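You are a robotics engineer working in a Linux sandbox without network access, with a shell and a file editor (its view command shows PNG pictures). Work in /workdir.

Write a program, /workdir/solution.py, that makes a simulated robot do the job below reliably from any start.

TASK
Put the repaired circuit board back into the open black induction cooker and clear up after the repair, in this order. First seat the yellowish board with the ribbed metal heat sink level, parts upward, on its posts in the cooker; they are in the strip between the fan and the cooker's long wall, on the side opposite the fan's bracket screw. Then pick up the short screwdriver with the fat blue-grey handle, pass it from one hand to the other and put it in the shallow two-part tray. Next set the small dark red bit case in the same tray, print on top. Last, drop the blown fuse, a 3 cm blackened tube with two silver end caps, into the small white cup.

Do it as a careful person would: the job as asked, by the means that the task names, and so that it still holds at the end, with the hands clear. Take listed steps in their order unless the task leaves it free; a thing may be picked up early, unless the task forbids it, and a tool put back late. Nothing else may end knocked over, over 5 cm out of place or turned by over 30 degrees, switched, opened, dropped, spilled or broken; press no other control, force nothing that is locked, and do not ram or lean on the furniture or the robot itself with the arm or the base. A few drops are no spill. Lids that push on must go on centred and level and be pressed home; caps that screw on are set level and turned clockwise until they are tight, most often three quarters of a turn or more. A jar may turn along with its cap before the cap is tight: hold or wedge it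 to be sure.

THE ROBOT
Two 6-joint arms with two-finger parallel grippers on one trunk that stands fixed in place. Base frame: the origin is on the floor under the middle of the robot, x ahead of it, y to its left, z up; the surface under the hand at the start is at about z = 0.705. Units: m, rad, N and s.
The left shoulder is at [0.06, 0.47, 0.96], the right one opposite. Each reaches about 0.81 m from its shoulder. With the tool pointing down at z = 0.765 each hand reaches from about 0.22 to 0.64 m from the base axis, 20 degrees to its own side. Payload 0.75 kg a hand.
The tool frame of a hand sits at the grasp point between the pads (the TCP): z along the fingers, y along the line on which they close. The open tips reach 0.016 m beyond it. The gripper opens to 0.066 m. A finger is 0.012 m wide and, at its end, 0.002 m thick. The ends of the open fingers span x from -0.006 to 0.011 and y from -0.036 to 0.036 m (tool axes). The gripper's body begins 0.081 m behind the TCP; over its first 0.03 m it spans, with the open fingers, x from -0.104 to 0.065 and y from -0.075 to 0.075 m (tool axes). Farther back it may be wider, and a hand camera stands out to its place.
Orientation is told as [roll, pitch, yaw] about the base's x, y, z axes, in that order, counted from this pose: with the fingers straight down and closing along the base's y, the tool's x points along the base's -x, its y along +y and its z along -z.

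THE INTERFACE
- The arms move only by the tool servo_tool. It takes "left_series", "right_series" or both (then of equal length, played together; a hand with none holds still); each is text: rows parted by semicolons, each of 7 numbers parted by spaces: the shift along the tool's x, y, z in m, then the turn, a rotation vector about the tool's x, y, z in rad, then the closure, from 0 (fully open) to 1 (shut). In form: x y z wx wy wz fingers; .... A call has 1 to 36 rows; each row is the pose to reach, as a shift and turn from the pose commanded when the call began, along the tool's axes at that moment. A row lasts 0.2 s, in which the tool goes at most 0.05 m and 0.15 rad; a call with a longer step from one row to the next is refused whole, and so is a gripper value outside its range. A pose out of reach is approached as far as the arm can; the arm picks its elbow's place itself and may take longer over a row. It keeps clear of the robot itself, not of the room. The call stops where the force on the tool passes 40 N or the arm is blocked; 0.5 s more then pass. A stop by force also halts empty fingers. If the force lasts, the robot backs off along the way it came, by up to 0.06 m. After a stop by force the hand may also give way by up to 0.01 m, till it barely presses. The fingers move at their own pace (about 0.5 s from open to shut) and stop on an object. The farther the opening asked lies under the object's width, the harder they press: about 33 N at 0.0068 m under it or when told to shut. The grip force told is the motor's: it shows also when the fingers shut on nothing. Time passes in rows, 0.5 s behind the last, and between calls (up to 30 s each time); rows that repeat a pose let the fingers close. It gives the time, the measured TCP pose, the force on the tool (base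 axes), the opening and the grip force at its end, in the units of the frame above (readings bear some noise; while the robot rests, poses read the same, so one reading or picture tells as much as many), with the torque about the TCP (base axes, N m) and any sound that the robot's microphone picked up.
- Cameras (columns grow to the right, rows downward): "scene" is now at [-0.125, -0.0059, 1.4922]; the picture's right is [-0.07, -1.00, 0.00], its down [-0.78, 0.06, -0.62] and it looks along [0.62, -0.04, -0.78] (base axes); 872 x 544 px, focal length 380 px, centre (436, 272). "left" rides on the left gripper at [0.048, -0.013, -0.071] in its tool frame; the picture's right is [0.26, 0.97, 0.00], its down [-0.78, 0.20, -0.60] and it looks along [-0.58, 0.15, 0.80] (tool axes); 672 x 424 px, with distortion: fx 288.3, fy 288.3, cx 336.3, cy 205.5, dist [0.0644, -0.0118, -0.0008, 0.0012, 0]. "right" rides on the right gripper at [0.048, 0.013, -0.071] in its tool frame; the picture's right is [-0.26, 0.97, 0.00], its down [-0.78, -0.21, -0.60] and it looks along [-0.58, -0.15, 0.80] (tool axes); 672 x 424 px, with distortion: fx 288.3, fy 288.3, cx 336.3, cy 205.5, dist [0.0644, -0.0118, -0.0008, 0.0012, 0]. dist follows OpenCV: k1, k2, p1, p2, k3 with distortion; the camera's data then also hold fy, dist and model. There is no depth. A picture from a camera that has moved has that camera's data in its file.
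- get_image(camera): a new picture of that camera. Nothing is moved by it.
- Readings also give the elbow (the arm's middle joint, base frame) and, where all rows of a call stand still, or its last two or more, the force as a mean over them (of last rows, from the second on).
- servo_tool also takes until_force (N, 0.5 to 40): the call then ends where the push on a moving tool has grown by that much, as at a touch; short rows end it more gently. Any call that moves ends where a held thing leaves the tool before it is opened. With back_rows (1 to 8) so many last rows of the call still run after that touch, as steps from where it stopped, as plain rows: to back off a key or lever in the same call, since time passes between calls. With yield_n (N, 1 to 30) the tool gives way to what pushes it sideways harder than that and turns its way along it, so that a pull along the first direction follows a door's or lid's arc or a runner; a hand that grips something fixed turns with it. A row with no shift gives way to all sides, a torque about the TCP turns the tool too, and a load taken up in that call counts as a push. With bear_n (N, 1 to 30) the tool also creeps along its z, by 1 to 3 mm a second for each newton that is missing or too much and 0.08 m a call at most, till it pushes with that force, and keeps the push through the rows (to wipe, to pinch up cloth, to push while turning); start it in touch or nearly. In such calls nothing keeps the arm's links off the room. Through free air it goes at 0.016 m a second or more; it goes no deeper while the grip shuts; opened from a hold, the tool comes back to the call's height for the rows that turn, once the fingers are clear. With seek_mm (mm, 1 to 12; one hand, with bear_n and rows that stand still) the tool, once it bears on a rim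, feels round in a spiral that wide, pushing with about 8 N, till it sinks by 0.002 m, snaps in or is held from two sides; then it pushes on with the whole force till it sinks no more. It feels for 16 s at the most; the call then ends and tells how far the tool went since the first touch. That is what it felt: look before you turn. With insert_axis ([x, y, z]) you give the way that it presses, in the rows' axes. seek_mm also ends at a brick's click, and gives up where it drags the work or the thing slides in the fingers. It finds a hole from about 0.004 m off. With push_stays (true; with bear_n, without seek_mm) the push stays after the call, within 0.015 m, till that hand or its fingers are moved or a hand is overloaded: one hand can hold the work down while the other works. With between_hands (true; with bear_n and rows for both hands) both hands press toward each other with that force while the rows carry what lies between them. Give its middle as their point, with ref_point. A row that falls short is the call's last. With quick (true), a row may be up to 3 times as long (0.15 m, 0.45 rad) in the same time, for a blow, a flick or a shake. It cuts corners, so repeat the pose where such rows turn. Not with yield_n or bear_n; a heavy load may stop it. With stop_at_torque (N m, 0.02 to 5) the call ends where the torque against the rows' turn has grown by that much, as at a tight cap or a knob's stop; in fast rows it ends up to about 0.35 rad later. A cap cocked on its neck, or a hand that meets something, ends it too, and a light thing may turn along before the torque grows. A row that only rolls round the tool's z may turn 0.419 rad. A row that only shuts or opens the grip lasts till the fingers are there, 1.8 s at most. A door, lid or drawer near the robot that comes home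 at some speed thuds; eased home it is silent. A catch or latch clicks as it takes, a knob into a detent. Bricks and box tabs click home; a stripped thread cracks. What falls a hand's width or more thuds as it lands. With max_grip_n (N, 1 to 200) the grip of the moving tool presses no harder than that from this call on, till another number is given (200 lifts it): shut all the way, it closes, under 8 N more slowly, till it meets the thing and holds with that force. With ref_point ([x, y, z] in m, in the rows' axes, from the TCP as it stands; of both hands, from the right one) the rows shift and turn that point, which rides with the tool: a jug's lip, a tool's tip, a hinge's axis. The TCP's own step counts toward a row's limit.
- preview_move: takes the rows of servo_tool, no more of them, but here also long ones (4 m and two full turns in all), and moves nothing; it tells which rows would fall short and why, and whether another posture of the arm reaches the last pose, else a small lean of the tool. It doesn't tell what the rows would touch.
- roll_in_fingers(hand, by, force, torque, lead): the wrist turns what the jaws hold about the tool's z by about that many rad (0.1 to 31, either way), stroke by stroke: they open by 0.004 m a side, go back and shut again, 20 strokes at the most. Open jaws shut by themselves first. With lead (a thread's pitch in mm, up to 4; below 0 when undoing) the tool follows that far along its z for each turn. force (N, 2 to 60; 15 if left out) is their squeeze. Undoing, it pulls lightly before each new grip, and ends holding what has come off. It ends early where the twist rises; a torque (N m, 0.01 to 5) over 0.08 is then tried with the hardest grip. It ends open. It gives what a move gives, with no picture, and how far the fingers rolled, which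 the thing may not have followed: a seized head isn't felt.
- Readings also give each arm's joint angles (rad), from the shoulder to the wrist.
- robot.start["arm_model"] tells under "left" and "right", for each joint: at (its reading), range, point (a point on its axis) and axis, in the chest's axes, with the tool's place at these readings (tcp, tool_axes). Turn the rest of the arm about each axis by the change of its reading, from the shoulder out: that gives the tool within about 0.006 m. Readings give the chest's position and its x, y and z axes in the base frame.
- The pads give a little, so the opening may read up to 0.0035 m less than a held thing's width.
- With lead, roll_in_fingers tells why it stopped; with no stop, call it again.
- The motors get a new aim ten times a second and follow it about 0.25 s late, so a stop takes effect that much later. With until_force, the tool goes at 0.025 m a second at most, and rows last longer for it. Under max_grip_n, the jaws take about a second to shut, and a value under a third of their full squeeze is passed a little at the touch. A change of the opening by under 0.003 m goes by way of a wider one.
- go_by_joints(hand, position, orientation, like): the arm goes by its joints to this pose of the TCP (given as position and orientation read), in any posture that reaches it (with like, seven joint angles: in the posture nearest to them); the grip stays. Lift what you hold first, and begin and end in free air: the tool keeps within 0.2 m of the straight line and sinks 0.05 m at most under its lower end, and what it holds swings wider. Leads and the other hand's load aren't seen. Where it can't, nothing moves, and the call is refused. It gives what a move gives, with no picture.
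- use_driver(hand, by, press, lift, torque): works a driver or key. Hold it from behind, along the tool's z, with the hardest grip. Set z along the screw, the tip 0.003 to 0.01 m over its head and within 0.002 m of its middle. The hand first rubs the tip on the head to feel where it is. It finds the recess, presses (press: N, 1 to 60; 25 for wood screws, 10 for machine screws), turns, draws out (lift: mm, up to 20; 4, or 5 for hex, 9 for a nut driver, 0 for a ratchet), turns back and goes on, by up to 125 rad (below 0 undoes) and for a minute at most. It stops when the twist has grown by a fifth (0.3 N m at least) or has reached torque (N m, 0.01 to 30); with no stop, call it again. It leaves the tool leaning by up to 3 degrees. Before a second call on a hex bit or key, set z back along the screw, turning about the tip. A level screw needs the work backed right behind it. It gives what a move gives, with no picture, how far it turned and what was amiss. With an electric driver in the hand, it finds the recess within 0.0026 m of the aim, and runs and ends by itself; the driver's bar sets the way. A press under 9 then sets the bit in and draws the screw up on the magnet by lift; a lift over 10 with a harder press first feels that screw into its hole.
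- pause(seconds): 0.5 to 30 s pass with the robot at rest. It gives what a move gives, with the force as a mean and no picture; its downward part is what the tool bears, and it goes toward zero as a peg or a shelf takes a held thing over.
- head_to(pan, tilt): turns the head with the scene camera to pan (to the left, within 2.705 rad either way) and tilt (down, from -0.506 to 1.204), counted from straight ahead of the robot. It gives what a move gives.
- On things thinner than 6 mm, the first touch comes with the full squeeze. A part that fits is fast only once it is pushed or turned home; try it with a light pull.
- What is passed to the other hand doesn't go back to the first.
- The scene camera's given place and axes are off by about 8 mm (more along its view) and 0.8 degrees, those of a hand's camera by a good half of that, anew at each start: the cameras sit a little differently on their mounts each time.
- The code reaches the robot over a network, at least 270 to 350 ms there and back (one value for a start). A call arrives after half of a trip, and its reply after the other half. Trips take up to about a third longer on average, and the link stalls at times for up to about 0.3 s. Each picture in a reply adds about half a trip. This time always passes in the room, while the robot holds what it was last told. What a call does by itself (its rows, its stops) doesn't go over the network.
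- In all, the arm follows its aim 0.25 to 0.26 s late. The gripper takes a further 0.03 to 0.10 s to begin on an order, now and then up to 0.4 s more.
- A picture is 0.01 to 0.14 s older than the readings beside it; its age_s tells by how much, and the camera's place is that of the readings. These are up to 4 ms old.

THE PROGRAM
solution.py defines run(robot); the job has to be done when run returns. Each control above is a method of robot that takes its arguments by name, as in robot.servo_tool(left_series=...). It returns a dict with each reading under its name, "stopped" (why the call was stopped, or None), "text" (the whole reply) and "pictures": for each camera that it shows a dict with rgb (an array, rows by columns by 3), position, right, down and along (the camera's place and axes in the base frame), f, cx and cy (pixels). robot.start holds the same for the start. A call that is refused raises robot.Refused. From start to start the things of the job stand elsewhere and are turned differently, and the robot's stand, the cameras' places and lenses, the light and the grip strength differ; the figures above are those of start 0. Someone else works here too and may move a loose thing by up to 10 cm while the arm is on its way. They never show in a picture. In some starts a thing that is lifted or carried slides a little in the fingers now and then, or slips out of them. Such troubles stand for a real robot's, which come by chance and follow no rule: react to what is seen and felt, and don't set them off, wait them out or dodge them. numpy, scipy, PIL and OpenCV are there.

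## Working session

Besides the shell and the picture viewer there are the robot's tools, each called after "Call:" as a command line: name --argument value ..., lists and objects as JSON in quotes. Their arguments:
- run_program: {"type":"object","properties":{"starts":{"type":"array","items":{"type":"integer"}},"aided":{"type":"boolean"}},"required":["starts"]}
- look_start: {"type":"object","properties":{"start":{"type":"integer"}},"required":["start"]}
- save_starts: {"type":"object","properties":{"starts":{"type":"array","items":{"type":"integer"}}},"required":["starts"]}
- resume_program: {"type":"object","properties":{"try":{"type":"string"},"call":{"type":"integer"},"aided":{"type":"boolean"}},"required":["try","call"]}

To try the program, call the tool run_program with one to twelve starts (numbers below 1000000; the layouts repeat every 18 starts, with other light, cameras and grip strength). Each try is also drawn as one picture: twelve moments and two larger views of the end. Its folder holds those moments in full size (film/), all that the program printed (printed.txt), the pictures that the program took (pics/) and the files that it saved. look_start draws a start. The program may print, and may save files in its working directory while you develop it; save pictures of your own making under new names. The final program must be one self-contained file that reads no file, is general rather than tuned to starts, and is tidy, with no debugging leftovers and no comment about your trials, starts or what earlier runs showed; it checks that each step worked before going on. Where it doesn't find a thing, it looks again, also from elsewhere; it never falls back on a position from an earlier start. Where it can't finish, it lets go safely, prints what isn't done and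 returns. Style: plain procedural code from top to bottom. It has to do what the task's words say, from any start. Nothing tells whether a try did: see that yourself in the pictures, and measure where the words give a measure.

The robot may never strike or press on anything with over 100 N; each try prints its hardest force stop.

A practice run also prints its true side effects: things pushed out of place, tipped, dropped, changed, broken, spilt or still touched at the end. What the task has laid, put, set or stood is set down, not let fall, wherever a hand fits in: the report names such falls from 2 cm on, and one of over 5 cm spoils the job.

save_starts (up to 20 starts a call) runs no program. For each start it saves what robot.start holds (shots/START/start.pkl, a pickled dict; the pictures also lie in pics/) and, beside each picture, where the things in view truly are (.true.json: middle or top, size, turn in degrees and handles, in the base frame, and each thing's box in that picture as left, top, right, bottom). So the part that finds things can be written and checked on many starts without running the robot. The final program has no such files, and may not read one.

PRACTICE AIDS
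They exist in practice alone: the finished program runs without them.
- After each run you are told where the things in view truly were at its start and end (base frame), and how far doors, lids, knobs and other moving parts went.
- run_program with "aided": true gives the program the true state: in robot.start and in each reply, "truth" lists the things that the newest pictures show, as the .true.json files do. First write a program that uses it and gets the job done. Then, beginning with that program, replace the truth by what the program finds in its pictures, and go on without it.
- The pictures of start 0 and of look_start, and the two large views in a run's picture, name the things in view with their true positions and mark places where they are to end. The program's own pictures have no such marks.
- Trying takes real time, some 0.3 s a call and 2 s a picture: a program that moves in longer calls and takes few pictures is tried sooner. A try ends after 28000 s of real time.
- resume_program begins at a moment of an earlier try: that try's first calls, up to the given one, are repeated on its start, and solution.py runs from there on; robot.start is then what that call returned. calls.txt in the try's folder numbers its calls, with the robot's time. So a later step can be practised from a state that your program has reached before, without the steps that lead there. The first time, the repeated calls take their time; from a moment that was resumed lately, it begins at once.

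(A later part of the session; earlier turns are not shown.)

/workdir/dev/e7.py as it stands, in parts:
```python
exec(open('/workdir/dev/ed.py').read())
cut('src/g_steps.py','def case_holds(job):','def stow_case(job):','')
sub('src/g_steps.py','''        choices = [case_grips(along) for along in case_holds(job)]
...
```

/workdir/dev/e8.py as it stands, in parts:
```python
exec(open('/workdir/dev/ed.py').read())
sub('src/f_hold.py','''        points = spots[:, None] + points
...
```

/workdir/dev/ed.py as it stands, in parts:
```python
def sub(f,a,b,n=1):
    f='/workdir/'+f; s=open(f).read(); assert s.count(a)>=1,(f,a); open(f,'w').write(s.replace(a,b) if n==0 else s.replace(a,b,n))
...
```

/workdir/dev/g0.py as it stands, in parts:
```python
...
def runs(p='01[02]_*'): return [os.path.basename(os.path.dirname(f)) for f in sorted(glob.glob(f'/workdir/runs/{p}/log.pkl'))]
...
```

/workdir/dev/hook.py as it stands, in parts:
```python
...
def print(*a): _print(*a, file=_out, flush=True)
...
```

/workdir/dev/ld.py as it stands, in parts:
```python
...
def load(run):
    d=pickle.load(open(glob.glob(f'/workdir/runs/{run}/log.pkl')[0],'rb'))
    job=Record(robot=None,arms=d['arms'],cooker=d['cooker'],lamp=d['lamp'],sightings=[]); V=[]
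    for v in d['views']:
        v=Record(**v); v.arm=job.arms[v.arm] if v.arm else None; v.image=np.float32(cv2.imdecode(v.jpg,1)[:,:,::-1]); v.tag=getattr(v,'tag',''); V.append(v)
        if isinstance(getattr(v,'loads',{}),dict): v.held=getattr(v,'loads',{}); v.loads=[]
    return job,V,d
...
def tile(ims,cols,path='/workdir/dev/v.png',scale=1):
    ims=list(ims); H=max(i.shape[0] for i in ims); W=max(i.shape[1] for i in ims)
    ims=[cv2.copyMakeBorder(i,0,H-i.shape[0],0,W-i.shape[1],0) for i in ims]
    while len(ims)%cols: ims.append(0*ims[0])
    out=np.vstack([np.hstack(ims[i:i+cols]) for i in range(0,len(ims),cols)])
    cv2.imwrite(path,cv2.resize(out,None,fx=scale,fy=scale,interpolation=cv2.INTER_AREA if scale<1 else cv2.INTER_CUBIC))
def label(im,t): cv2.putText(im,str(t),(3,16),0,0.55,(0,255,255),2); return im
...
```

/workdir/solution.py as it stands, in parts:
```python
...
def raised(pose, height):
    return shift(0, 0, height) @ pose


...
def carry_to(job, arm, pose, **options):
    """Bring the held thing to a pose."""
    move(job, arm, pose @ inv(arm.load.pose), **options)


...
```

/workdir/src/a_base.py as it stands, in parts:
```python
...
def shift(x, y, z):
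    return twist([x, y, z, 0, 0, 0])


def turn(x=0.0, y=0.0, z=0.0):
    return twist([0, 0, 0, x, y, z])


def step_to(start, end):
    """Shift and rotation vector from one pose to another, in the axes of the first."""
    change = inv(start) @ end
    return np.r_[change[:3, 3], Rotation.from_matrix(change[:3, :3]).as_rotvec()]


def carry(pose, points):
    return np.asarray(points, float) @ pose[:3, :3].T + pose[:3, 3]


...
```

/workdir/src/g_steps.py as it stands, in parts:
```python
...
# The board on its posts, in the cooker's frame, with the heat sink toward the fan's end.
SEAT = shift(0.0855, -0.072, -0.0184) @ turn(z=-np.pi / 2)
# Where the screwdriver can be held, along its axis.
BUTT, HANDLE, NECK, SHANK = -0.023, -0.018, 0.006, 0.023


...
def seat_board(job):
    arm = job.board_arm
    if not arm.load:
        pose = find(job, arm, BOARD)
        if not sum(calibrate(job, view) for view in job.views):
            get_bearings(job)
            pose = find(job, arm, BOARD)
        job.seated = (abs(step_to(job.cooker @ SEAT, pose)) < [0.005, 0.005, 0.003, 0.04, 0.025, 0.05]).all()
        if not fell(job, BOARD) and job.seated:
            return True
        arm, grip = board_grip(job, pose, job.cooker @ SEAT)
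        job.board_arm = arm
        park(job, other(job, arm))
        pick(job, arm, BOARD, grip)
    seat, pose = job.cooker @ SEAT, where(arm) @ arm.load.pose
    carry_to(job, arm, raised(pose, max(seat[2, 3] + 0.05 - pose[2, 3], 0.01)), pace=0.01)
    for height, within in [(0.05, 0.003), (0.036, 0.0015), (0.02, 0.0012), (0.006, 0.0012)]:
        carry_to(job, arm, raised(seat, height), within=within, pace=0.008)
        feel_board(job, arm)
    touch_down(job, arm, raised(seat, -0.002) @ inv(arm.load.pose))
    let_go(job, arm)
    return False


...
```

```bash
cd /workdir && cat > dev/t2.py <<'EOF'
exec(open('/workdir/dev/g0.py').read())
np.set_printoptions(precision=3)
job,V,d=load('023_start234')
for v in V:
    if 15<=v.n<=54:
        t=v.truth.get('cooker circuit board'); p=v.truth.get("cooker's board posts"); c=v.truth.get('induction cooker base'); s=v.truth.get('fan bracket screw')
        if t and (v.n<32 or v.n>45): print(v.n,np.array(t['centre']),t['yaw'],t['tilt'],'posts',p and (p.get('centre') or p.get('top')),'ck',c and (c['centre'],c['yaw']),s and s['centre'])
for n in d['notes']:
    if n[0]=='fit' and n[1]=='board' and len(n[2])==2 and n[5][0][0]>0.5:
        print(n[2],step_to(V[n[2][1]].cooker@SEAT,n[5][0][1])*[1e3,1e3,1e3,1,1,1])
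tile([label(bgr(V[k],0.8),k) for k in (20,21,22,23)],2)
EOF
timeout 200 python dev/t2.py
```

```text
15 [ 0.446 -0.029  0.756] -116.0 0 posts [0.491, 0.015, 0.715] ck ([0.398, 0.084, 0.725], -88.0) [0.317, 0.023, 0.729]
16 [ 0.446 -0.029  0.756] -116.0 0 posts [0.491, 0.015, 0.715] ck None [0.317, 0.023, 0.729]
17 [ 0.446 -0.029  0.756] -116.0 0 posts None ck ([0.398, 0.084, 0.725], -88.0) [0.317, 0.023, 0.729]
18 [0.491 0.015 0.78 ] -88.0 0 posts None ck ([0.398, 0.084, 0.725], -88.0) [0.317, 0.023, 0.729]
19 [0.49  0.014 0.761] -88.0 1 posts [0.491, 0.015, 0.715] ck ([0.398, 0.084, 0.725], -88.0) [0.317, 0.023, 0.729]
20 [0.491 0.017 0.749] -88.0 0 posts [0.491, 0.015, 0.715] ck ([0.398, 0.084, 0.725], -88.0) [0.317, 0.023, 0.729]
21 [0.491 0.017 0.739] -87.0 8 posts [0.491, 0.015, 0.715] ck ([0.398, 0.084, 0.725], -88.0) [0.317, 0.023, 0.729]
22 [0.487 0.009 0.728] -90.0 0 posts [0.49, 0.014, 0.715] ck ([0.398, 0.083, 0.725], -88.0) [0.317, 0.022, 0.729]
23 [0.487 0.009 0.728] -90.0 0 posts [0.49, 0.014, 0.715] ck ([0.398, 0.083, 0.725], -88.0) [0.317, 0.022, 0.729]
24 [0.487 0.009 0.728] -90.0 0 posts [0.49, 0.014, 0.715] ck ([0.398, 0.083, 0.725], -88.0) [0.317, 0.022, 0.729]
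25 [0.492 0.015 0.779] -88.0 1 posts [0.489, 0.012, 0.715] ck ([0.397, 0.082, 0.725], -89.0) [0.315, 0.022, 0.729]
26 [0.49  0.016 0.763] -88.0 4 posts None ck ([0.397, 0.082, 0.725], -89.0) [0.315, 0.022, 0.729]
27 [0.491 0.015 0.747] -88.0 1 posts [0.489, 0.012, 0.715] ck ([0.397, 0.082, 0.725], -89.0) [0.315, 0.022, 0.729]
28 [0.491 0.016 0.739] -87.0 8 posts [0.489, 0.012, 0.715] ck ([0.397, 0.082, 0.725], -89.0) [0.315, 0.022, 0.729]
29 [0.484 0.008 0.728] -96.0 0 posts [0.489, 0.012, 0.715] ck ([0.396, 0.082, 0.725], -89.0) [0.315, 0.022, 0.729]
30 [0.484 0.008 0.728] -96.0 0 posts [0.489, 0.012, 0.715] ck ([0.396, 0.082, 0.725], -89.0) [0.315, 0.022, 0.729]
31 [0.484 0.008 0.728] -96.0 0 posts [0.489, 0.012, 0.715] ck None None
46 [0.484 0.008 0.728] -96.0 0 posts [0.489, 0.012, 0.715] ck ([0.396, 0.082, 0.725], -89.0) [0.315, 0.022, 0.729]
47 [0.484 0.008 0.728] -96.0 0 posts [0.489, 0.012, 0.715] ck ([0.396, 0.082, 0.725], -89.0) [0.315, 0.022, 0.729]
48 [0.484 0.008 0.728] -96.0 0 posts [0.489, 0.012, 0.715] ck ([0.396, 0.082, 0.725], -89.0) [0.315, 0.022, 0.729]
49 [0.488 0.011 0.778] -88.0 1 posts [0.488, 0.011, 0.715] ck ([0.396, 0.081, 0.725], -89.0) [0.314, 0.022, 0.729]
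50 [0.488 0.014 0.761] -88.0 5 posts [0.488, 0.011, 0.715] ck ([0.396, 0.081, 0.725], -89.0) [0.314, 0.022, 0.729]
51 [0.488 0.013 0.743] -88.0 4 posts [0.488, 0.011, 0.715] ck ([0.396, 0.081, 0.725], -89.0) [0.314, 0.022, 0.729]
52 [0.487 0.013 0.731] -88.0 3 posts [0.488, 0.012, 0.715] ck ([0.396, 0.082, 0.725], -89.0) [0.314, 0.022, 0.729]
53 [0.489 0.015 0.728] -90.0 0 posts [0.488, 0.012, 0.715] ck ([0.396, 0.082, 0.725], -89.0) [0.314, 0.022, 0.729]
54 [0.489 0.015 0.728] -90.0 0 posts [0.488, 0.012, 0.715] ck ([0.396, 0.082, 0.725], -89.0) [0.314, 0.022, 0.729]
[15, 16] [ 42.695 -46.331  28.399  -0.004   0.001  -0.498]
[22, 23] [ 6.116 -3.711  0.746 -0.009 -0.002 -0.036]
[29, 30] [ 7.377 -7.154  0.873 -0.009  0.002 -0.137]
[46, 47] [ 5.281 -4.321  0.306 -0.013  0.005 -0.128]
[53, 54] [-1.733  0.543  0.249 -0.01   0.003 -0.036]
```

View /workdir/dev/v.png

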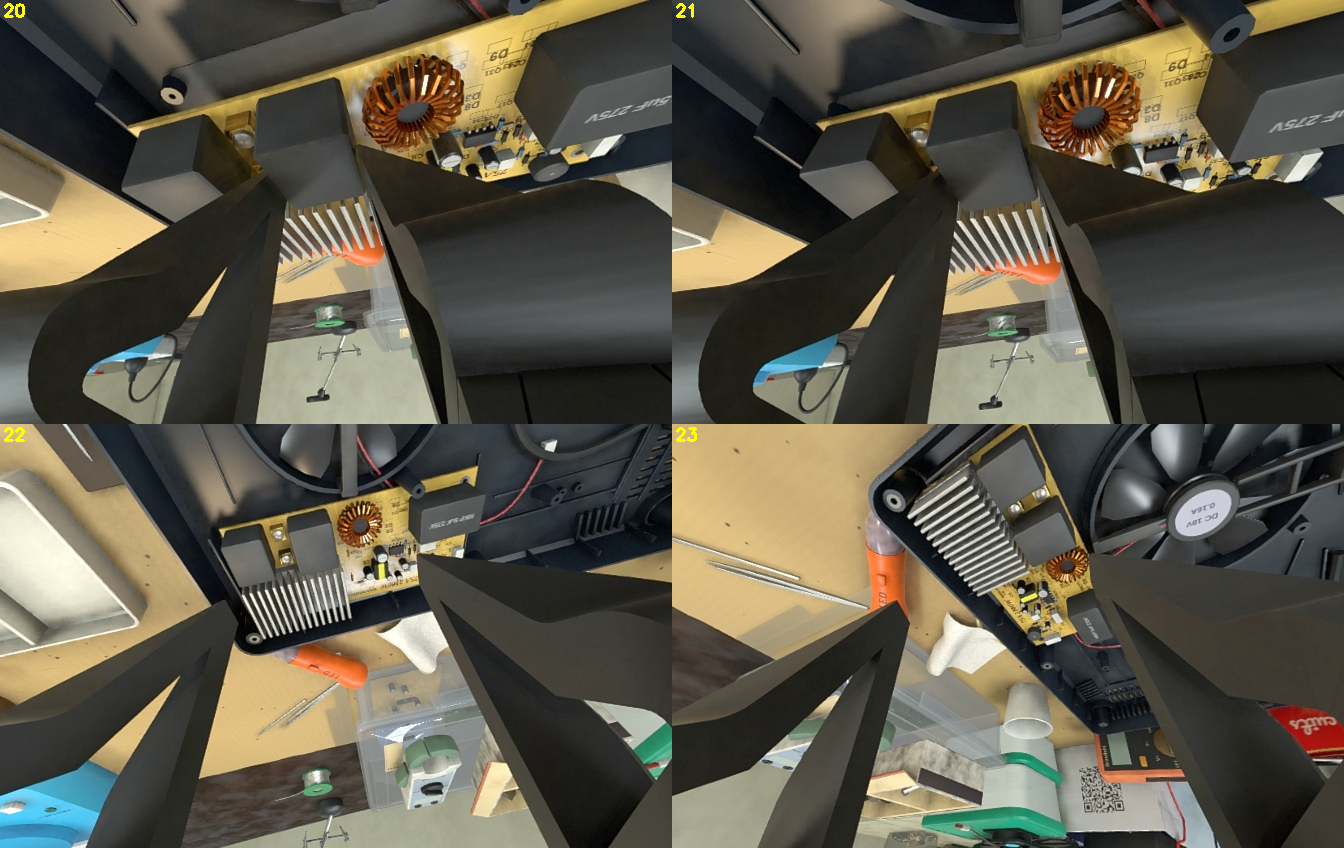

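```bash
cd /workdir && cat > dev/t3.py <<'EOF'
exec(open('/workdir/dev/g0.py').read())
np.set_printoptions(precision=1)
A=[]
for r in runs('01[3-68]_*')+runs('02[123]_*'):
    d=pickle.load(open(f'/workdir/runs/{r}/log.pkl','rb')); V=d['views']
    H=[i for i,v in enumerate(V) if any(n=='board' for n,_ in v['held'].values())]
    if len(H)<4: continue
    p=[v['truth']["cooker's board posts"] for v in V[:H[0]] if "cooker's board posts" in v['truth']]
    if not p: continue
    P=shift(*(p[0].get('centre') or p[0].get('top')))@turn(z=0.035); o=[r[-3:],list(V[H[0]]['held'])[0][0],'n%d'%len(H)]; a=[]
    for i in H[1:4]+[H[3]+1]:
        t=V[i]['truth'].get('cooker circuit board')
        if t: c=carry(inv(P),t['centre'])*1e3; o.append('(%.0f %.0f z%.0f y%d t%d)'%(c[0],c[1],c[2]-13,t['yaw']+88,t['tilt'])); a.append([c[0],c[1],t['yaw']+88])
    if len(a)==4: A.append(a)
    print(*o)
print(np.mean(A,0),np.std(A,0))
EOF
timeout 400 python dev/t3.py
```

```text
130 r n4 (-1 1 z35 y0 t1) (1 -0 z18 y0 t1) (1 -0 z5 y0 t2) (2 1 z0 y0 t0)
134 l n4 (1 -0 z35 y0 t0) (-0 -0 z21 y0 t0) (1 1 z7 y0 t0) (0 1 z0 y0 t0)
144 r n4 (-1 1 z39 y0 t8) (-2 -2 z16 y0 t1) (0 1 z5 y0 t2) (0 3 z0 y-2 t0)
150 r n4 (0 -0 z36 y0 t1) (1 -0 z21 y0 t1) (0 -0 z4 y0 t3) (0 1 z0 y0 t0)
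119 r n4 (-0 -0 z34 y1 t2) (1 1 z19 y0 t1) (0 1 z3 y1 t1) (-1 0 z0 y-1 t0)
145 l n4 (-1 1 z35 y0 t1) (0 1 z19 y0 t1) (0 2 z5 y0 t1) (-1 3 z0 y-2 t0)
146 r n4 (-0 -2 z33 y0 t1) (-0 -0 z19 y1 t1) (-0 -1 z5 y0 t1) (-0 -1 z0 y-1 t0)
147 r n4 (1 -1 z35 y0 t0) (2 -0 z20 y0 t0) (-0 -1 z4 y0 t1) (1 -0 z0 y0 t0)
149 l n4 (-1 -1 z35 y0 t1) (0 -0 z19 y0 t1) (0 -0 z7 y0 t1) (0 2 z0 y-1 t0)
151 r n4 (2 1 z35 y1 t0) (1 2 z21 y1 t1) (-0 -0 z8 y1 t7) (-0 -0 z0 y1 t0)
154 l n4 (0 2 z34 y0 t1) (1 1 z20 y0 t1) (-0 -1 z8 y0 t1) (1 -1 z0 y0 t0)
161 l n4 (-2 0 z35 y0 t0) (-2 1 z19 y0 t0) (-2 1 z6 y0 t1) (-1 -1 z0 y0 t0)
162 r n4 (0 1 z36 y0 t0) (0 1 z19 y0 t1) (1 1 z7 y0 t1) (2 -1 z0 y0 t0)
163 l n4 (0 1 z37 y0 t1) (-0 -0 z21 y0 t1) (1 -0 z6 y0 t1) (1 -0 z0 y0 t0)
164 r n8 (2 1 z38 y0 t2) (1 1 z21 y0 t2) (1 -0 z11 y0 t9) (-2 -1 z10 y4 t7)
166 r n4 (1 1 z36 y0 t0) (-0 -1 z17 y0 t0) (1 -0 z5 y0 t0) (1 1 z0 y0 t0)
168 r n4 (-1 0 z33 y0 t0) (0 1 z21 y0 t0) (-0 -1 z6 y0 t0) (1 -1 z0 y0 t0)
170 l n4 (-0 -1 z37 y0 t0) (3 -0 z24 y0 t1) (-0 -0 z6 y0 t1) (-0 -0 z0 y0 t0)
171 r n4 (-0 -1 z37 y0 t1) (-0 -1 z20 y0 t0) (-1 -2 z3 y0 t1) (2 1 z0 y0 t0)
175 l n4 (1 2 z37 y0 t1) (2 2 z20 y0 t1) (1 2 z6 y0 t1) (4 -2 z0 y0 t0)
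180 r n4 (0 -0 z35 y0 t1) (-2 -1 z17 y0 t1) (-1 1 z6 y0 t1) (2 1 z0 y0 t0)
183 r n4 (-3 -3 z35 y-1 t1) (-1 -2 z19 y0 t0) (-2 -1 z5 y0 t0) (-1 -1 z0 y0 t0)
185 l n4 (-1 -1 z35 y-1 t1) (-0 -1 z20 y0 t1) (1 -0 z7 y0 t1) (0 1 z0 y0 t0)
187 r n4 (0 1 z34 y1 t1) (2 2 z20 y0 t1) (0 1 z4 y0 t0) (-1 0 z0 y0 t0)
190 l n4 (-1 0 z35 y0 t1) (-0 -0 z20 y0 t1) (-1 0 z7 y0 t1) (1 -2 z0 y0 t0)
191 r n4 (0 1 z36 y0 t0) (0 1 z19 y1 t0) (0 1 z5 y0 t2) (1 2 z0 y0 t0)
195 l n4 (-0 -0 z35 y0 t1) (0 1 z20 y0 t1) (-0 -0 z7 y0 t1) (-0 -1 z0 y-1 t0)
197 l n4 (-2 0 z35 y0 t2) (-2 0 z19 y0 t0) (0 -0 z7 y0 t1) (-0 -1 z0 y0 t0)
200 r n4 (1 -1 z35 y0 t1) (0 1 z16 y0 t6) (-0 -0 z4 y1 t6) (2 1 z0 y0 t0)
202 r n4 (-0 -1 z34 y0 t0) (0 1 z20 y0 t1) (1 1 z5 y0 t1) (0 1 z0 y0 t0)
204 r n4 (-1 -1 z35 y0 t1) (-0 -1 z16 y0 t3) (0 -0 z3 y0 t3) (2 1 z0 y0 t0)
206 l n4 (0 1 z35 y0 t0) (-0 -0 z20 y0 t0) (1 -0 z7 y0 t0) (-0 -1 z0 y0 t0)
208 l n4 (0 2 z35 y0 t1) (0 1 z21 y0 t1) (-2 2 z4 y0 t1) (0 1 z0 y0 t0)
210 r n4 (0 1 z34 y0 t0) (-0 -0 z17 y0 t0) (0 1 z5 y0 t0) (1 1 z0 y0 t0)
212 r n4 (-1 -1 z36 y0 t1) (-1 0 z19 y0 t0) (-1 -1 z5 y0 t1) (2 1 z0 y0 t0)
216 r n4 (1 1 z37 y0 t0) (-1 -1 z19 y1 t1) (-1 -1 z3 y0 t0) (0 1 z0 y0 t0)
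217 l n4 (-1 0 z36 y0 t1) (-0 -1 z21 y0 t1) (0 1 z5 y0 t1) (1 -0 z0 y0 t0)
220 r n4 (1 -0 z35 y0 t1) (1 -0 z19 y1 t1) (-0 -0 z5 y0 t2) (2 1 z0 y0 t0)
222 r n4 (-1 -1 z34 y0 t1) (1 1 z19 y0 t0) (0 -0 z5 y0 t0) (3 -0 z0 y0 t0)
238 r n4 (0 1 z33 y1 t3) (-0 -0 z18 y0 t3) (-1 1 z4 y0 t3) (1 1 z0 y1 t0)
256 r n4 (-0 -0 z35 y0 t0) (1 2 z20 y0 t1) (0 1 z6 y0 t1) (-1 0 z0 y-1 t0)
226 l n4 (1 1 z35 y0 t1) (-2 1 z18 y0 t5) (-0 -0 z9 y0 t1) (1 -2 z0 y0 t0)
234 r n12 (-1 -1 z33 y0 t1) (0 2 z21 y0 t0) (0 2 z11 y1 t8) (-4 -6 z0 y-2 t0)
235 l n4 (-1 0 z37 y0 t1) (1 1 z20 y0 t1) (-0 -1 z7 y0 t1) (-0 -1 z0 y0 t0)
240 r n4 (-0 -1 z35 y0 t1) (0 -0 z19 y0 t1) (-0 -1 z7 y0 t1) (0 2 z0 y0 t0)
274 r n4 (-0 -0 z35 y0 t0) (2 1 z20 y1 t0) (0 1 z6 y0 t1) (-1 0 z0 y0 t0)
292 r n4 (-0 -0 z36 y0 t0) (1 -0 z19 y0 t1) (1 -1 z5 y0 t0) (-0 -0 z0 y0 t0)
[[-0.2  0.1  0. ]
 [ 0.2  0.3  0.1]
 [-0.   0.2  0.1]
 [ 0.5  0.1 -0.1]] [[1.  1.  0.4]
 [1.1 1.  0.3]
 [0.8 0.9 0.3]
 [1.4 1.5 0.9]]
```

```bash
cd /workdir && python - <<'EOF'
exec(open('/workdir/dev/ed.py').read())
sub('src/g_steps.py','''SEAT = shift(0.0855, -0.072, -0.0184) @ turn(z=-np.pi / 2)
''','''SEAT = shift(0.0855, -0.072, -0.0184) @ turn(z=-np.pi / 2)
# It comes down this far off its seat, midway between the screw bosses at its two ends.
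WAY_DOWN = shift(0.0018, 0, 0)
''')
sub('src/g_steps.py','carry_to(job, arm, raised(seat, height), within=within, pace=0.008)','carry_to(job, arm, raised(seat @ WAY_DOWN, height), within=within, pace=0.008)')
EOF
cat src/[a-y]_*.py > solution.py && python dev/names.py solution.py; cat src/b_poses.py; sed -n 130,270p src/d_find.py
```

```text
unused: ['_']
long lines: []


# ---------------------------------------------------------------- choosing poses

# Balls (x, y, z, radius in the tool's axes) that cover the hand behind its fingers.
HAND_BALLS = np.array([[-85, 0, -108, 32], [0, 55, -100, 28], [0, -55, -100, 28], [45, 0, -88, 24],
                       [0, 0, -145, 48], [0, 0, -200, 45]]) / 1000
# The lamp's shade hangs askew; its place is the middle of its rim.
SHADE_RADIUS, SHADE_TILT = 0.095, turn(x=0.31)
# How high things stand on the bench, as blocks in the cooker's frame: the work area, the cooker, the strip
# behind it, the clutter at both sides, and the boxes stacked at the back.
SKYLINE = [(-999, 999, -999, 999, -7), (-145, 145, -188, 188, 6), (145, 999, -150, 999, 20),
           (-999, 999, 210, 999, 50), (-999, 999, -999, -375, 14), (120, 999, -999, -390, 45),
           (235, 999, -150, 999, 92), (235, 999, 135, 999, 115), (0, 999, 280, 999, 145)]
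LOOSE_BOARD = (-145, 160, -230, 60, 37)
# Lines of sight in the tool's axes: between open fingers, and beside what the left hand holds.
BETWEEN_FINGERS, BESIDE_LOAD = np.array([-0.40, 0, 0.92]), np.array([-0.15, 0.55, 0.82])


def hand_axes(yaw, forward=0.0, sideways=0.0):
    """Fingers down, turned by yaw, then leaning ahead and to the robot's right."""
    return turn(x=-sideways, y=-forward) @ turn(z=yaw) @ DOWN


def finger_points(opening):
    """Points along the edges of the fingers' ends, in the tool's axes."""
    edges = np.linspace(FINGER[0][:4], FINGER[0][4:], 15)[:11].reshape(-1, 3) + [0, opening / 2, 0]
    return np.r_[edges, edges * [1, -1, 1]]


def hand_gap(job, pose):
    return (block_gap(job.cooker, SKYLINE, carry(pose, HAND_BALLS[:, :3])) - HAND_BALLS[:, 3]).min()


def tip_gap(job, arm, pose):
    """How far the fingers and what they hold would be from the bench."""
    points = finger_points(arm.opening)[::3]
    if arm.load:
        points = np.r_[points, carry(arm.load.pose, arm.load.thing.points[::3])]
    return block_gap(job.cooker, SKYLINE + [LOOSE_BOARD] * (not job.seated), carry(pose, points)).min()


def lamp_gap(job, pose):
    """How far the hand would be from the lamp's shade, or from getting behind it."""
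    x, y, z = carry(inv(shift(*job.lamp) @ SHADE_TILT) @ pose, HAND_BALLS[:, :3]).T
    beside = np.maximum(np.hypot(np.minimum(x, 0), y) - SHADE_RADIUS, 0)
    return (np.hypot(beside, np.minimum(z, 0)) - HAND_BALLS[:, 3]).min()


def hands_apart(one, two):
    """The gap between two hands behind their fingers."""
    apart = norm(carry(one, HAND_BALLS[:, :3])[:, None] - carry(two, HAND_BALLS[:, :3]), axis=2)
    return (apart - HAND_BALLS[:, 3] - HAND_BALLS[:, 3:]).min()


def feasible(job, arm, pose, margin=0.012):
    """Whether the arm can take this pose with its hand clear of bench and lamp."""
    q = joints_for(arm, pose)
    return ((JOINT_LOW < q) & (q < JOINT_HIGH)).all() and hand_gap(job, pose) > margin and lamp_gap(job, pose) > 0.025


def strain(arm, pose):
    """Grows toward the shoulder's stop, and as the elbow straightens, where friction reads as a large force."""
    q = joints_for(arm, pose)
    return 30 * max(q[1] - 1.14, 0)**2 + 5 * max(1.05 - q[2], 0)**2


def route(job, arm, goal):
    """Joint angles along the flattest arc that keeps hand and load clear of bench, lamp and other hand."""
    direct = [true_pose(arm, q) for q in np.linspace(arm.q, joints_for(arm, goal), 17)]
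    bulge = np.sin(np.linspace(0, np.pi, 17)).round(6)**0.6
    other_hand = where(other(job, arm))
    least, best = np.inf, None
    for back, up in sorted(product([0, 0.025, 0.06, 0.1, 0.15, 0.22], [0, 0.01, 0.025, 0.05, 0.08, 0.12]), key=sum):
        cost, path = back + up, []
        if cost > least:
            break
        for pose, share in zip(direct, bulge):
            path.append(np.clip(joints_for(arm, shift(-back * share, 0, up * share) @ pose), JOINT_LOW, JOINT_HIGH))
            pose = true_pose(arm, path[-1])
            gaps = np.array([tip_gap(job, arm, pose) - (0.018 if arm.load else 0.028), hand_gap(job, pose) - 0.025,
                             lamp_gap(job, pose) - 0.035, hands_apart(pose, other_hand) - 0.035])
            cost += 300 * (np.minimum(gaps, 0)**2).sum() + 0.2 * max(0.9 - path[-1][2], 0)**2
        if cost < least:
            least, best = cost, np.array(path)
    places = np.array([true_pose(arm, q)[:3, 3] for q in best])
    ways = np.maximum(norm(np.diff(places, axis=0), axis=1), abs(np.diff(best, axis=0)).max(1) / 5)
    rows = np.r_[0, np.cumsum(ways)] / 0.024
    ticks = np.linspace(0, rows[-1], int(rows[-1]) + 2)[1:]
    return np.transpose([np.interp(ticks, rows, angles) for angles in best.T])


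def travel(job, arm, goal, within=0.02):
    """Go to a pose through free air."""
    for _ in range(4):
        if not follow(job, arm, route(job, arm, goal)) or arrived(arm, goal, 0.02):
            break
    else:
        raise Setback(f"the {arm.name} arm was stopped on its way")
    if not arrived(arm, goal, within):
        move(job, arm, goal, within)


def park(job, arm):
    goal = shift(0.25, 0.34 * arm.side, 0.96) @ DOWN
    if not arrived(arm, goal, 0.05):
        travel(job, arm, goal, within=0.03)


def look_pose(arm, target, axes, distance):
    """The pose with these axes from which the camera sees the target past fingers and load."""
    sight = BESIDE_LOAD * [1, arm.side, 1] if arm.load else BETWEEN_FINGERS
    return placed(axes, target - carry(axes, arm.mount[:3, 3] + distance * sight))


def look_at(job, arm, target, distance, yaw, earlier=None, steep=False):
    """Take a picture of a point from near this yaw: from another side than an earlier view, or steeply from above."""
    choices = np.array(list(product(np.arange(-8, 9) * 0.3, np.arange(-1, 7) * 0.15, np.arange(-4, 5) * 0.15,
                                    [0, 0.03, 0.07])))
    costs = choices**2 @ [0.1, 1, 1, 50]
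    least, best = np.inf, None
    for k in np.argsort(costs, kind="stable"):
        if costs[k] > least:
            break
        swing, forward, sideways, further = choices[k]
        pose = look_pose(arm, target, hand_axes(yaw + swing, forward, sideways), distance + further)
        if (feasible(job, arm, pose, margin=0.04) and tip_gap(job, arm, pose) > 0.035
                and hands_apart(pose, where(other(job, arm))) > 0.05):
            cost, ray = costs[k] + strain(arm, pose), (pose @ arm.mount)[:3, 3] - target
            if earlier:
                cost += 1.5 * max(0.4 - angle_between(ray, earlier.pose[:3, 3] - target), 0)
            if steep:
                cost += 10 * max(angle_between(ray, np.array([0, 0, 1])) - 0.2, 0)
            if cost < least:
                least, best = cost, pose
    if best is None:
        raise OutOfReach(f"the {arm.name} hand cannot look there")
    travel(job, arm, best)
    return take_view(job, arm)


def drawn_in(arm, pose):
    """The pose, moved toward the shoulder where it is too far."""
    wrist = pose[:3, 3] - HAND * pose[:3, 2] - arm.shoulder
    excess = max(norm(wrist) - 0.56, 0)
    return shift(*(-excess * wrist[:2] / norm(wrist[:2])), 0) @ pose


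# Calibration looks of the left hand (mirrored for the right one):
# x and y of the point on the cooker, then yaw, lean ahead and lean sideways.
SURVEY = [(-0.1, 0.1, -1.5, 0.1, -0.1), (0.05, -0.1, -2.2, 0.4, -0.5), (-0.1, -0.05, -1.5, 0.3, 0.3),
          (-0.05, 0.15, -0.7, 0.1, 0.4), (-0.05, 0.1, -0.1, 0.5, -0.1), (0.05, -0.05, 0.5, 0.0, 0.5),
          (-0.05, -0.05, 0.8, -0.2, 0.6)]


def survey_poses(job, arm):
    for x, y, yaw, forward, sideways in SURVEY:
        axes = hand_axes(yaw * arm.side, forward, sideways * arm.side)
        pose = drawn_in(arm, look_pose(arm, job.cooker[:3, 3] + [x, y * arm.side, 0], axes, 0.26))
        if feasible(job, arm, pose, margin=0.04) and tip_gap(job, arm, pose) > 0.035:
            yield pose
                total[k] += (offset * (sums[c] - shown - mean[c] * count)**2 - sums[c]**2 - shown**2) / count
    scores = shared / total * np.sqrt(cover)
    best = scores.max(0)
    peaks = sorted(np.argwhere(best == cv2.dilate(best, np.ones((9, 9)))), key=lambda at: -best[tuple(at)])
    return [(best[y, x], plane @ shift((x - steps) * cell, (y - steps) * cell, 0)
             @ turn(z=yaws[scores[:, y, x].argmax()])) for y, x in peaks[:4]]


def matches(thing, views, plane, reach, ground, swing=np.pi):
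    """Search coarsely, then finely round the best places."""
    cell = np.clip(thing.radius / 16, 0.0016, 0.012)
    swing = min(swing, np.pi / thing.symmetry) if thing.symmetry else 0
    found = search(thing, views, plane, reach, np.linspace(-swing, swing, 2 * int(swing / 0.17) + 1), ground, cell)
    yaws = np.linspace(-0.12, 0.12, 7) if swing else [0]
    return [search(thing, views, pose, 2 * cell, yaws, ground, cell * 0.6)[0]
            for score, pose in found if score >= found[0][0] - 0.22]


def outline_of(thing, pose, view, ground):
    """Visible points of the parts' outlines, with their normals in the picture, colour steps and parts."""
    def flatten(points):
        local = carry(to_camera, points)
        return 500 + 300 * np.clip(local[:, :2] / np.maximum(local[:, 2:], 0.005), -20, 20)

    to_camera = inv(view.pose) @ pose
    parts = painted(thing, inv(to_camera)[:3, 3], flatten, 1000)
    colours = palette(thing, ground) @ OPPONENTS
    found = []
    for k, shape in enumerate(thing.shapes[:thing.sharp], 1):
        ring = shape[cv2.convexHull(np.float32(flatten(shape)), returnPoints=False).ravel()]
        ring = np.r_[ring, ring[:1]]
        way = np.r_[0, np.cumsum(norm(np.diff(ring, axis=0), axis=1))]
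        marks = np.arange(0, way[-1], max(thing.radius / 30, 0.001))
        points, ahead = [np.transpose([np.interp(marks + d, way, c, period=way[-1]) for c in ring.T])
                         for d in (0, 0.0001)]
        normals = (flatten(ahead) - flatten(points))[:, ::-1] * [1, -1]
        normals /= norm(normals, axis=1, keepdims=True) + 1e-9
        inside, outside = [parts[tuple(np.clip(flatten(points) + d * normals + 0.5, 0, 999).astype(int).T[::-1])]
                           for d in (-1.2, 2)]
        steps = colours[outside] - colours[k]
        good = (inside == k) & (norm(steps, axis=1) > 25) & visible(view, carry(pose, points))
        found.append(np.c_[points, normals, steps, inside, abs(ahead - points).argmax(1)][good])
    found = np.concatenate(found)
    return Record(view=view, points=found[:, :3], normals=found[:, 3:5], steps=found[:, 5:8], parts=found[:, 8],
                  lengthwise=found[:, 9] == 0)


def add_edges(outline, pose, reach):
    """Give each point of an outline the pixel of the likeliest edge near it, and that edge's clearness."""
    view, normals, steps = outline.view, outline.normals[:, None], outline.steps
    offsets = np.arange(-2 * reach - 1, 2 * reach + 1.01, 0.25)
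    lines = project(view, carry(pose, outline.points))[:, None] + normals * offsets[:, None]
    profile = sum(sample(view.image, lines + normals[..., ::-1] * [d, -d]) for d in (-1, 0, 1)) / 3 @ OPPONENTS
    rise = np.einsum("nsc,nc->ns", profile[:, 6:] - profile[:, :-6], steps) / (steps**2).sum(1, keepdims=True)
    peaks = (rise[:, 1:-1] >= rise[:, 2:]) & (rise[:, 1:-1] >= rise[:, :-2])
    clearness = np.clip(rise[:, 1:-1] * peaks, 0, 1)
    best = np.arange(len(lines)), (clearness * np.exp(-(offsets[4:-4] / reach)**2 / 2)).argmax(1)
    outline.pixels, outline.clearness = lines[:, 4:-4][best], np.clip(clearness[best] * 4 - 0.2, 0, 1)
    return outline


def refine(thing, views, pose, leeway, ground, reaches=(4, 3, 2, 1.5, 1.5)):
    """Fit the thing's outlines to the edges; leeway is how far each of the pose's six numbers may be off.

    Returns a score up to 1, which is low where a part or a direction lacks its edges, and the pose.
    """
    def misses(change):
        moved = pose @ twist(change * leeway)
        return np.concatenate([((project(o.view, carry(moved, o.points)) - o.pixels) * o.normals).sum(1)
                               for o in outlines])

    def misfit(change):
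        miss = misses(change)
        return np.r_[miss * np.sqrt(clearness / (1 + (3 * miss / reach)**2)**0.75), change]

    change, fitted = np.zeros(6), pose
    for reach in reaches:
        outlines = [outline_of(thing, fitted, view, ground) for view in views]
        outlines = [add_edges(outline, fitted, reach) for outline in outlines if len(outline.points)]
        if not outlines:
            return 0.0, pose
        clearness = np.concatenate([outline.clearness for outline in outlines])
        change = least_squares(misfit, change, method="lm", xtol=1e-3).x
        fitted = pose @ twist(change * leeway)
    hits, parts = clearness * (abs(misses(change)) < 1.3), np.concatenate([o.parts for o in outlines])
    shares = [(hits[parts == k].sum() + 0.4) / ((parts == k).sum() + 2) for k in np.unique(parts)]
    lengthwise = np.concatenate([o.lengthwise for o in outlines])
    ways = [(hits[way].sum() + 0.8) / (way.sum() + 2) for way in (lengthwise, ~lengthwise)]
    return min(np.exp(np.mean(np.log(shares))) * len(hits) / (len(hits) + 10), *ways), fitted


def ground_at(job, thing, place):
    """The colour that a thing at this place is seen against."""
    if thing is not TRAY and in_tray(job, place):
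        return PALE
    in_cooker = (abs(carry(inv(job.cooker), place)[:2]) < [0.14, 0.185]).all()
    return DARK if thing is LAMP or in_cooker and thing is not COOKER else TAN


def in_tray(job, place):
    tray = job.last_seen.get(TRAY.name)
    return tray is not None and (abs(carry(inv(tray), place)[:2]) < [0.072, 0.046]).all()


def fine_cell(thing):
    return max(thing.radius / 27, 0.0008)


def look_distance(thing):
    return 0.17 + 0.6 * thing.radius


def from_afar(view, thing, pose):
    """A close view, shrunk to the scale of an ordinary look."""
    scale = min(norm(pose[:3, 3] - view.pose[:3, 3]) / look_distance(thing), 1)
    image = cv2.resize(view.image, None, fx=scale, fy=scale, interpolation=cv2.INTER_AREA)
    return Record(image=image, pose=view.pose, focal=view.focal * scale, centre=(view.centre + 0.5) * scale - 0.5,
                  distortion=view.distortion, blockers=view.blockers)


def judge(thing, views, start, leeway, ground):
    """Refine a pose and score it by both colours and edges."""
    views = [from_afar(view, thing, start) for view in views]
    edges, pose = refine(thing, views, start, np.array(leeway), ground)
    colours, _ = search(thing, views, pose, 0, [0], ground, fine_cell(thing))[0]
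    return (colours + edges) / 2, pose


def fits_near(job, thing, views, plane, reach, swing=np.pi):
    """Scored poses of the thing near a place, best first."""
    leeway = [0.003, 0.003, 0.002, *thing.wobble, 0.05]
    starts, fits = [], []
    for ground in {ground_at(job, thing, place) for place in plane_grid(plane, reach, reach).reshape(-1, 3)}:
        starts += [(score, pose) for score, pose in matches(thing, views, plane, reach, ground, swing)
                   if reach < 0.05 or ground_at(job, thing, pose[:3, 3]) == ground]
    for _, start in sorted(starts, key=lambda found: -found[0]):
        if all(norm(start[:3, 3] - pose[:3, 3]) > 0.004 for _, pose in fits):
            fits.append(judge(thing, views, start, leeway, ground_at(job, thing, start[:3, 3])))
    return sorted(fits, key=lambda fit: -fit[0]) or [(0.0, plane)]
```

```bash
cd /workdir && mkdir -p dev/src_024 && cp src/*.py dev/src_024/ && grep -c DEV solution.py; grep -n "open(\|pickle\|truth" solution.py
```

```text
0
```

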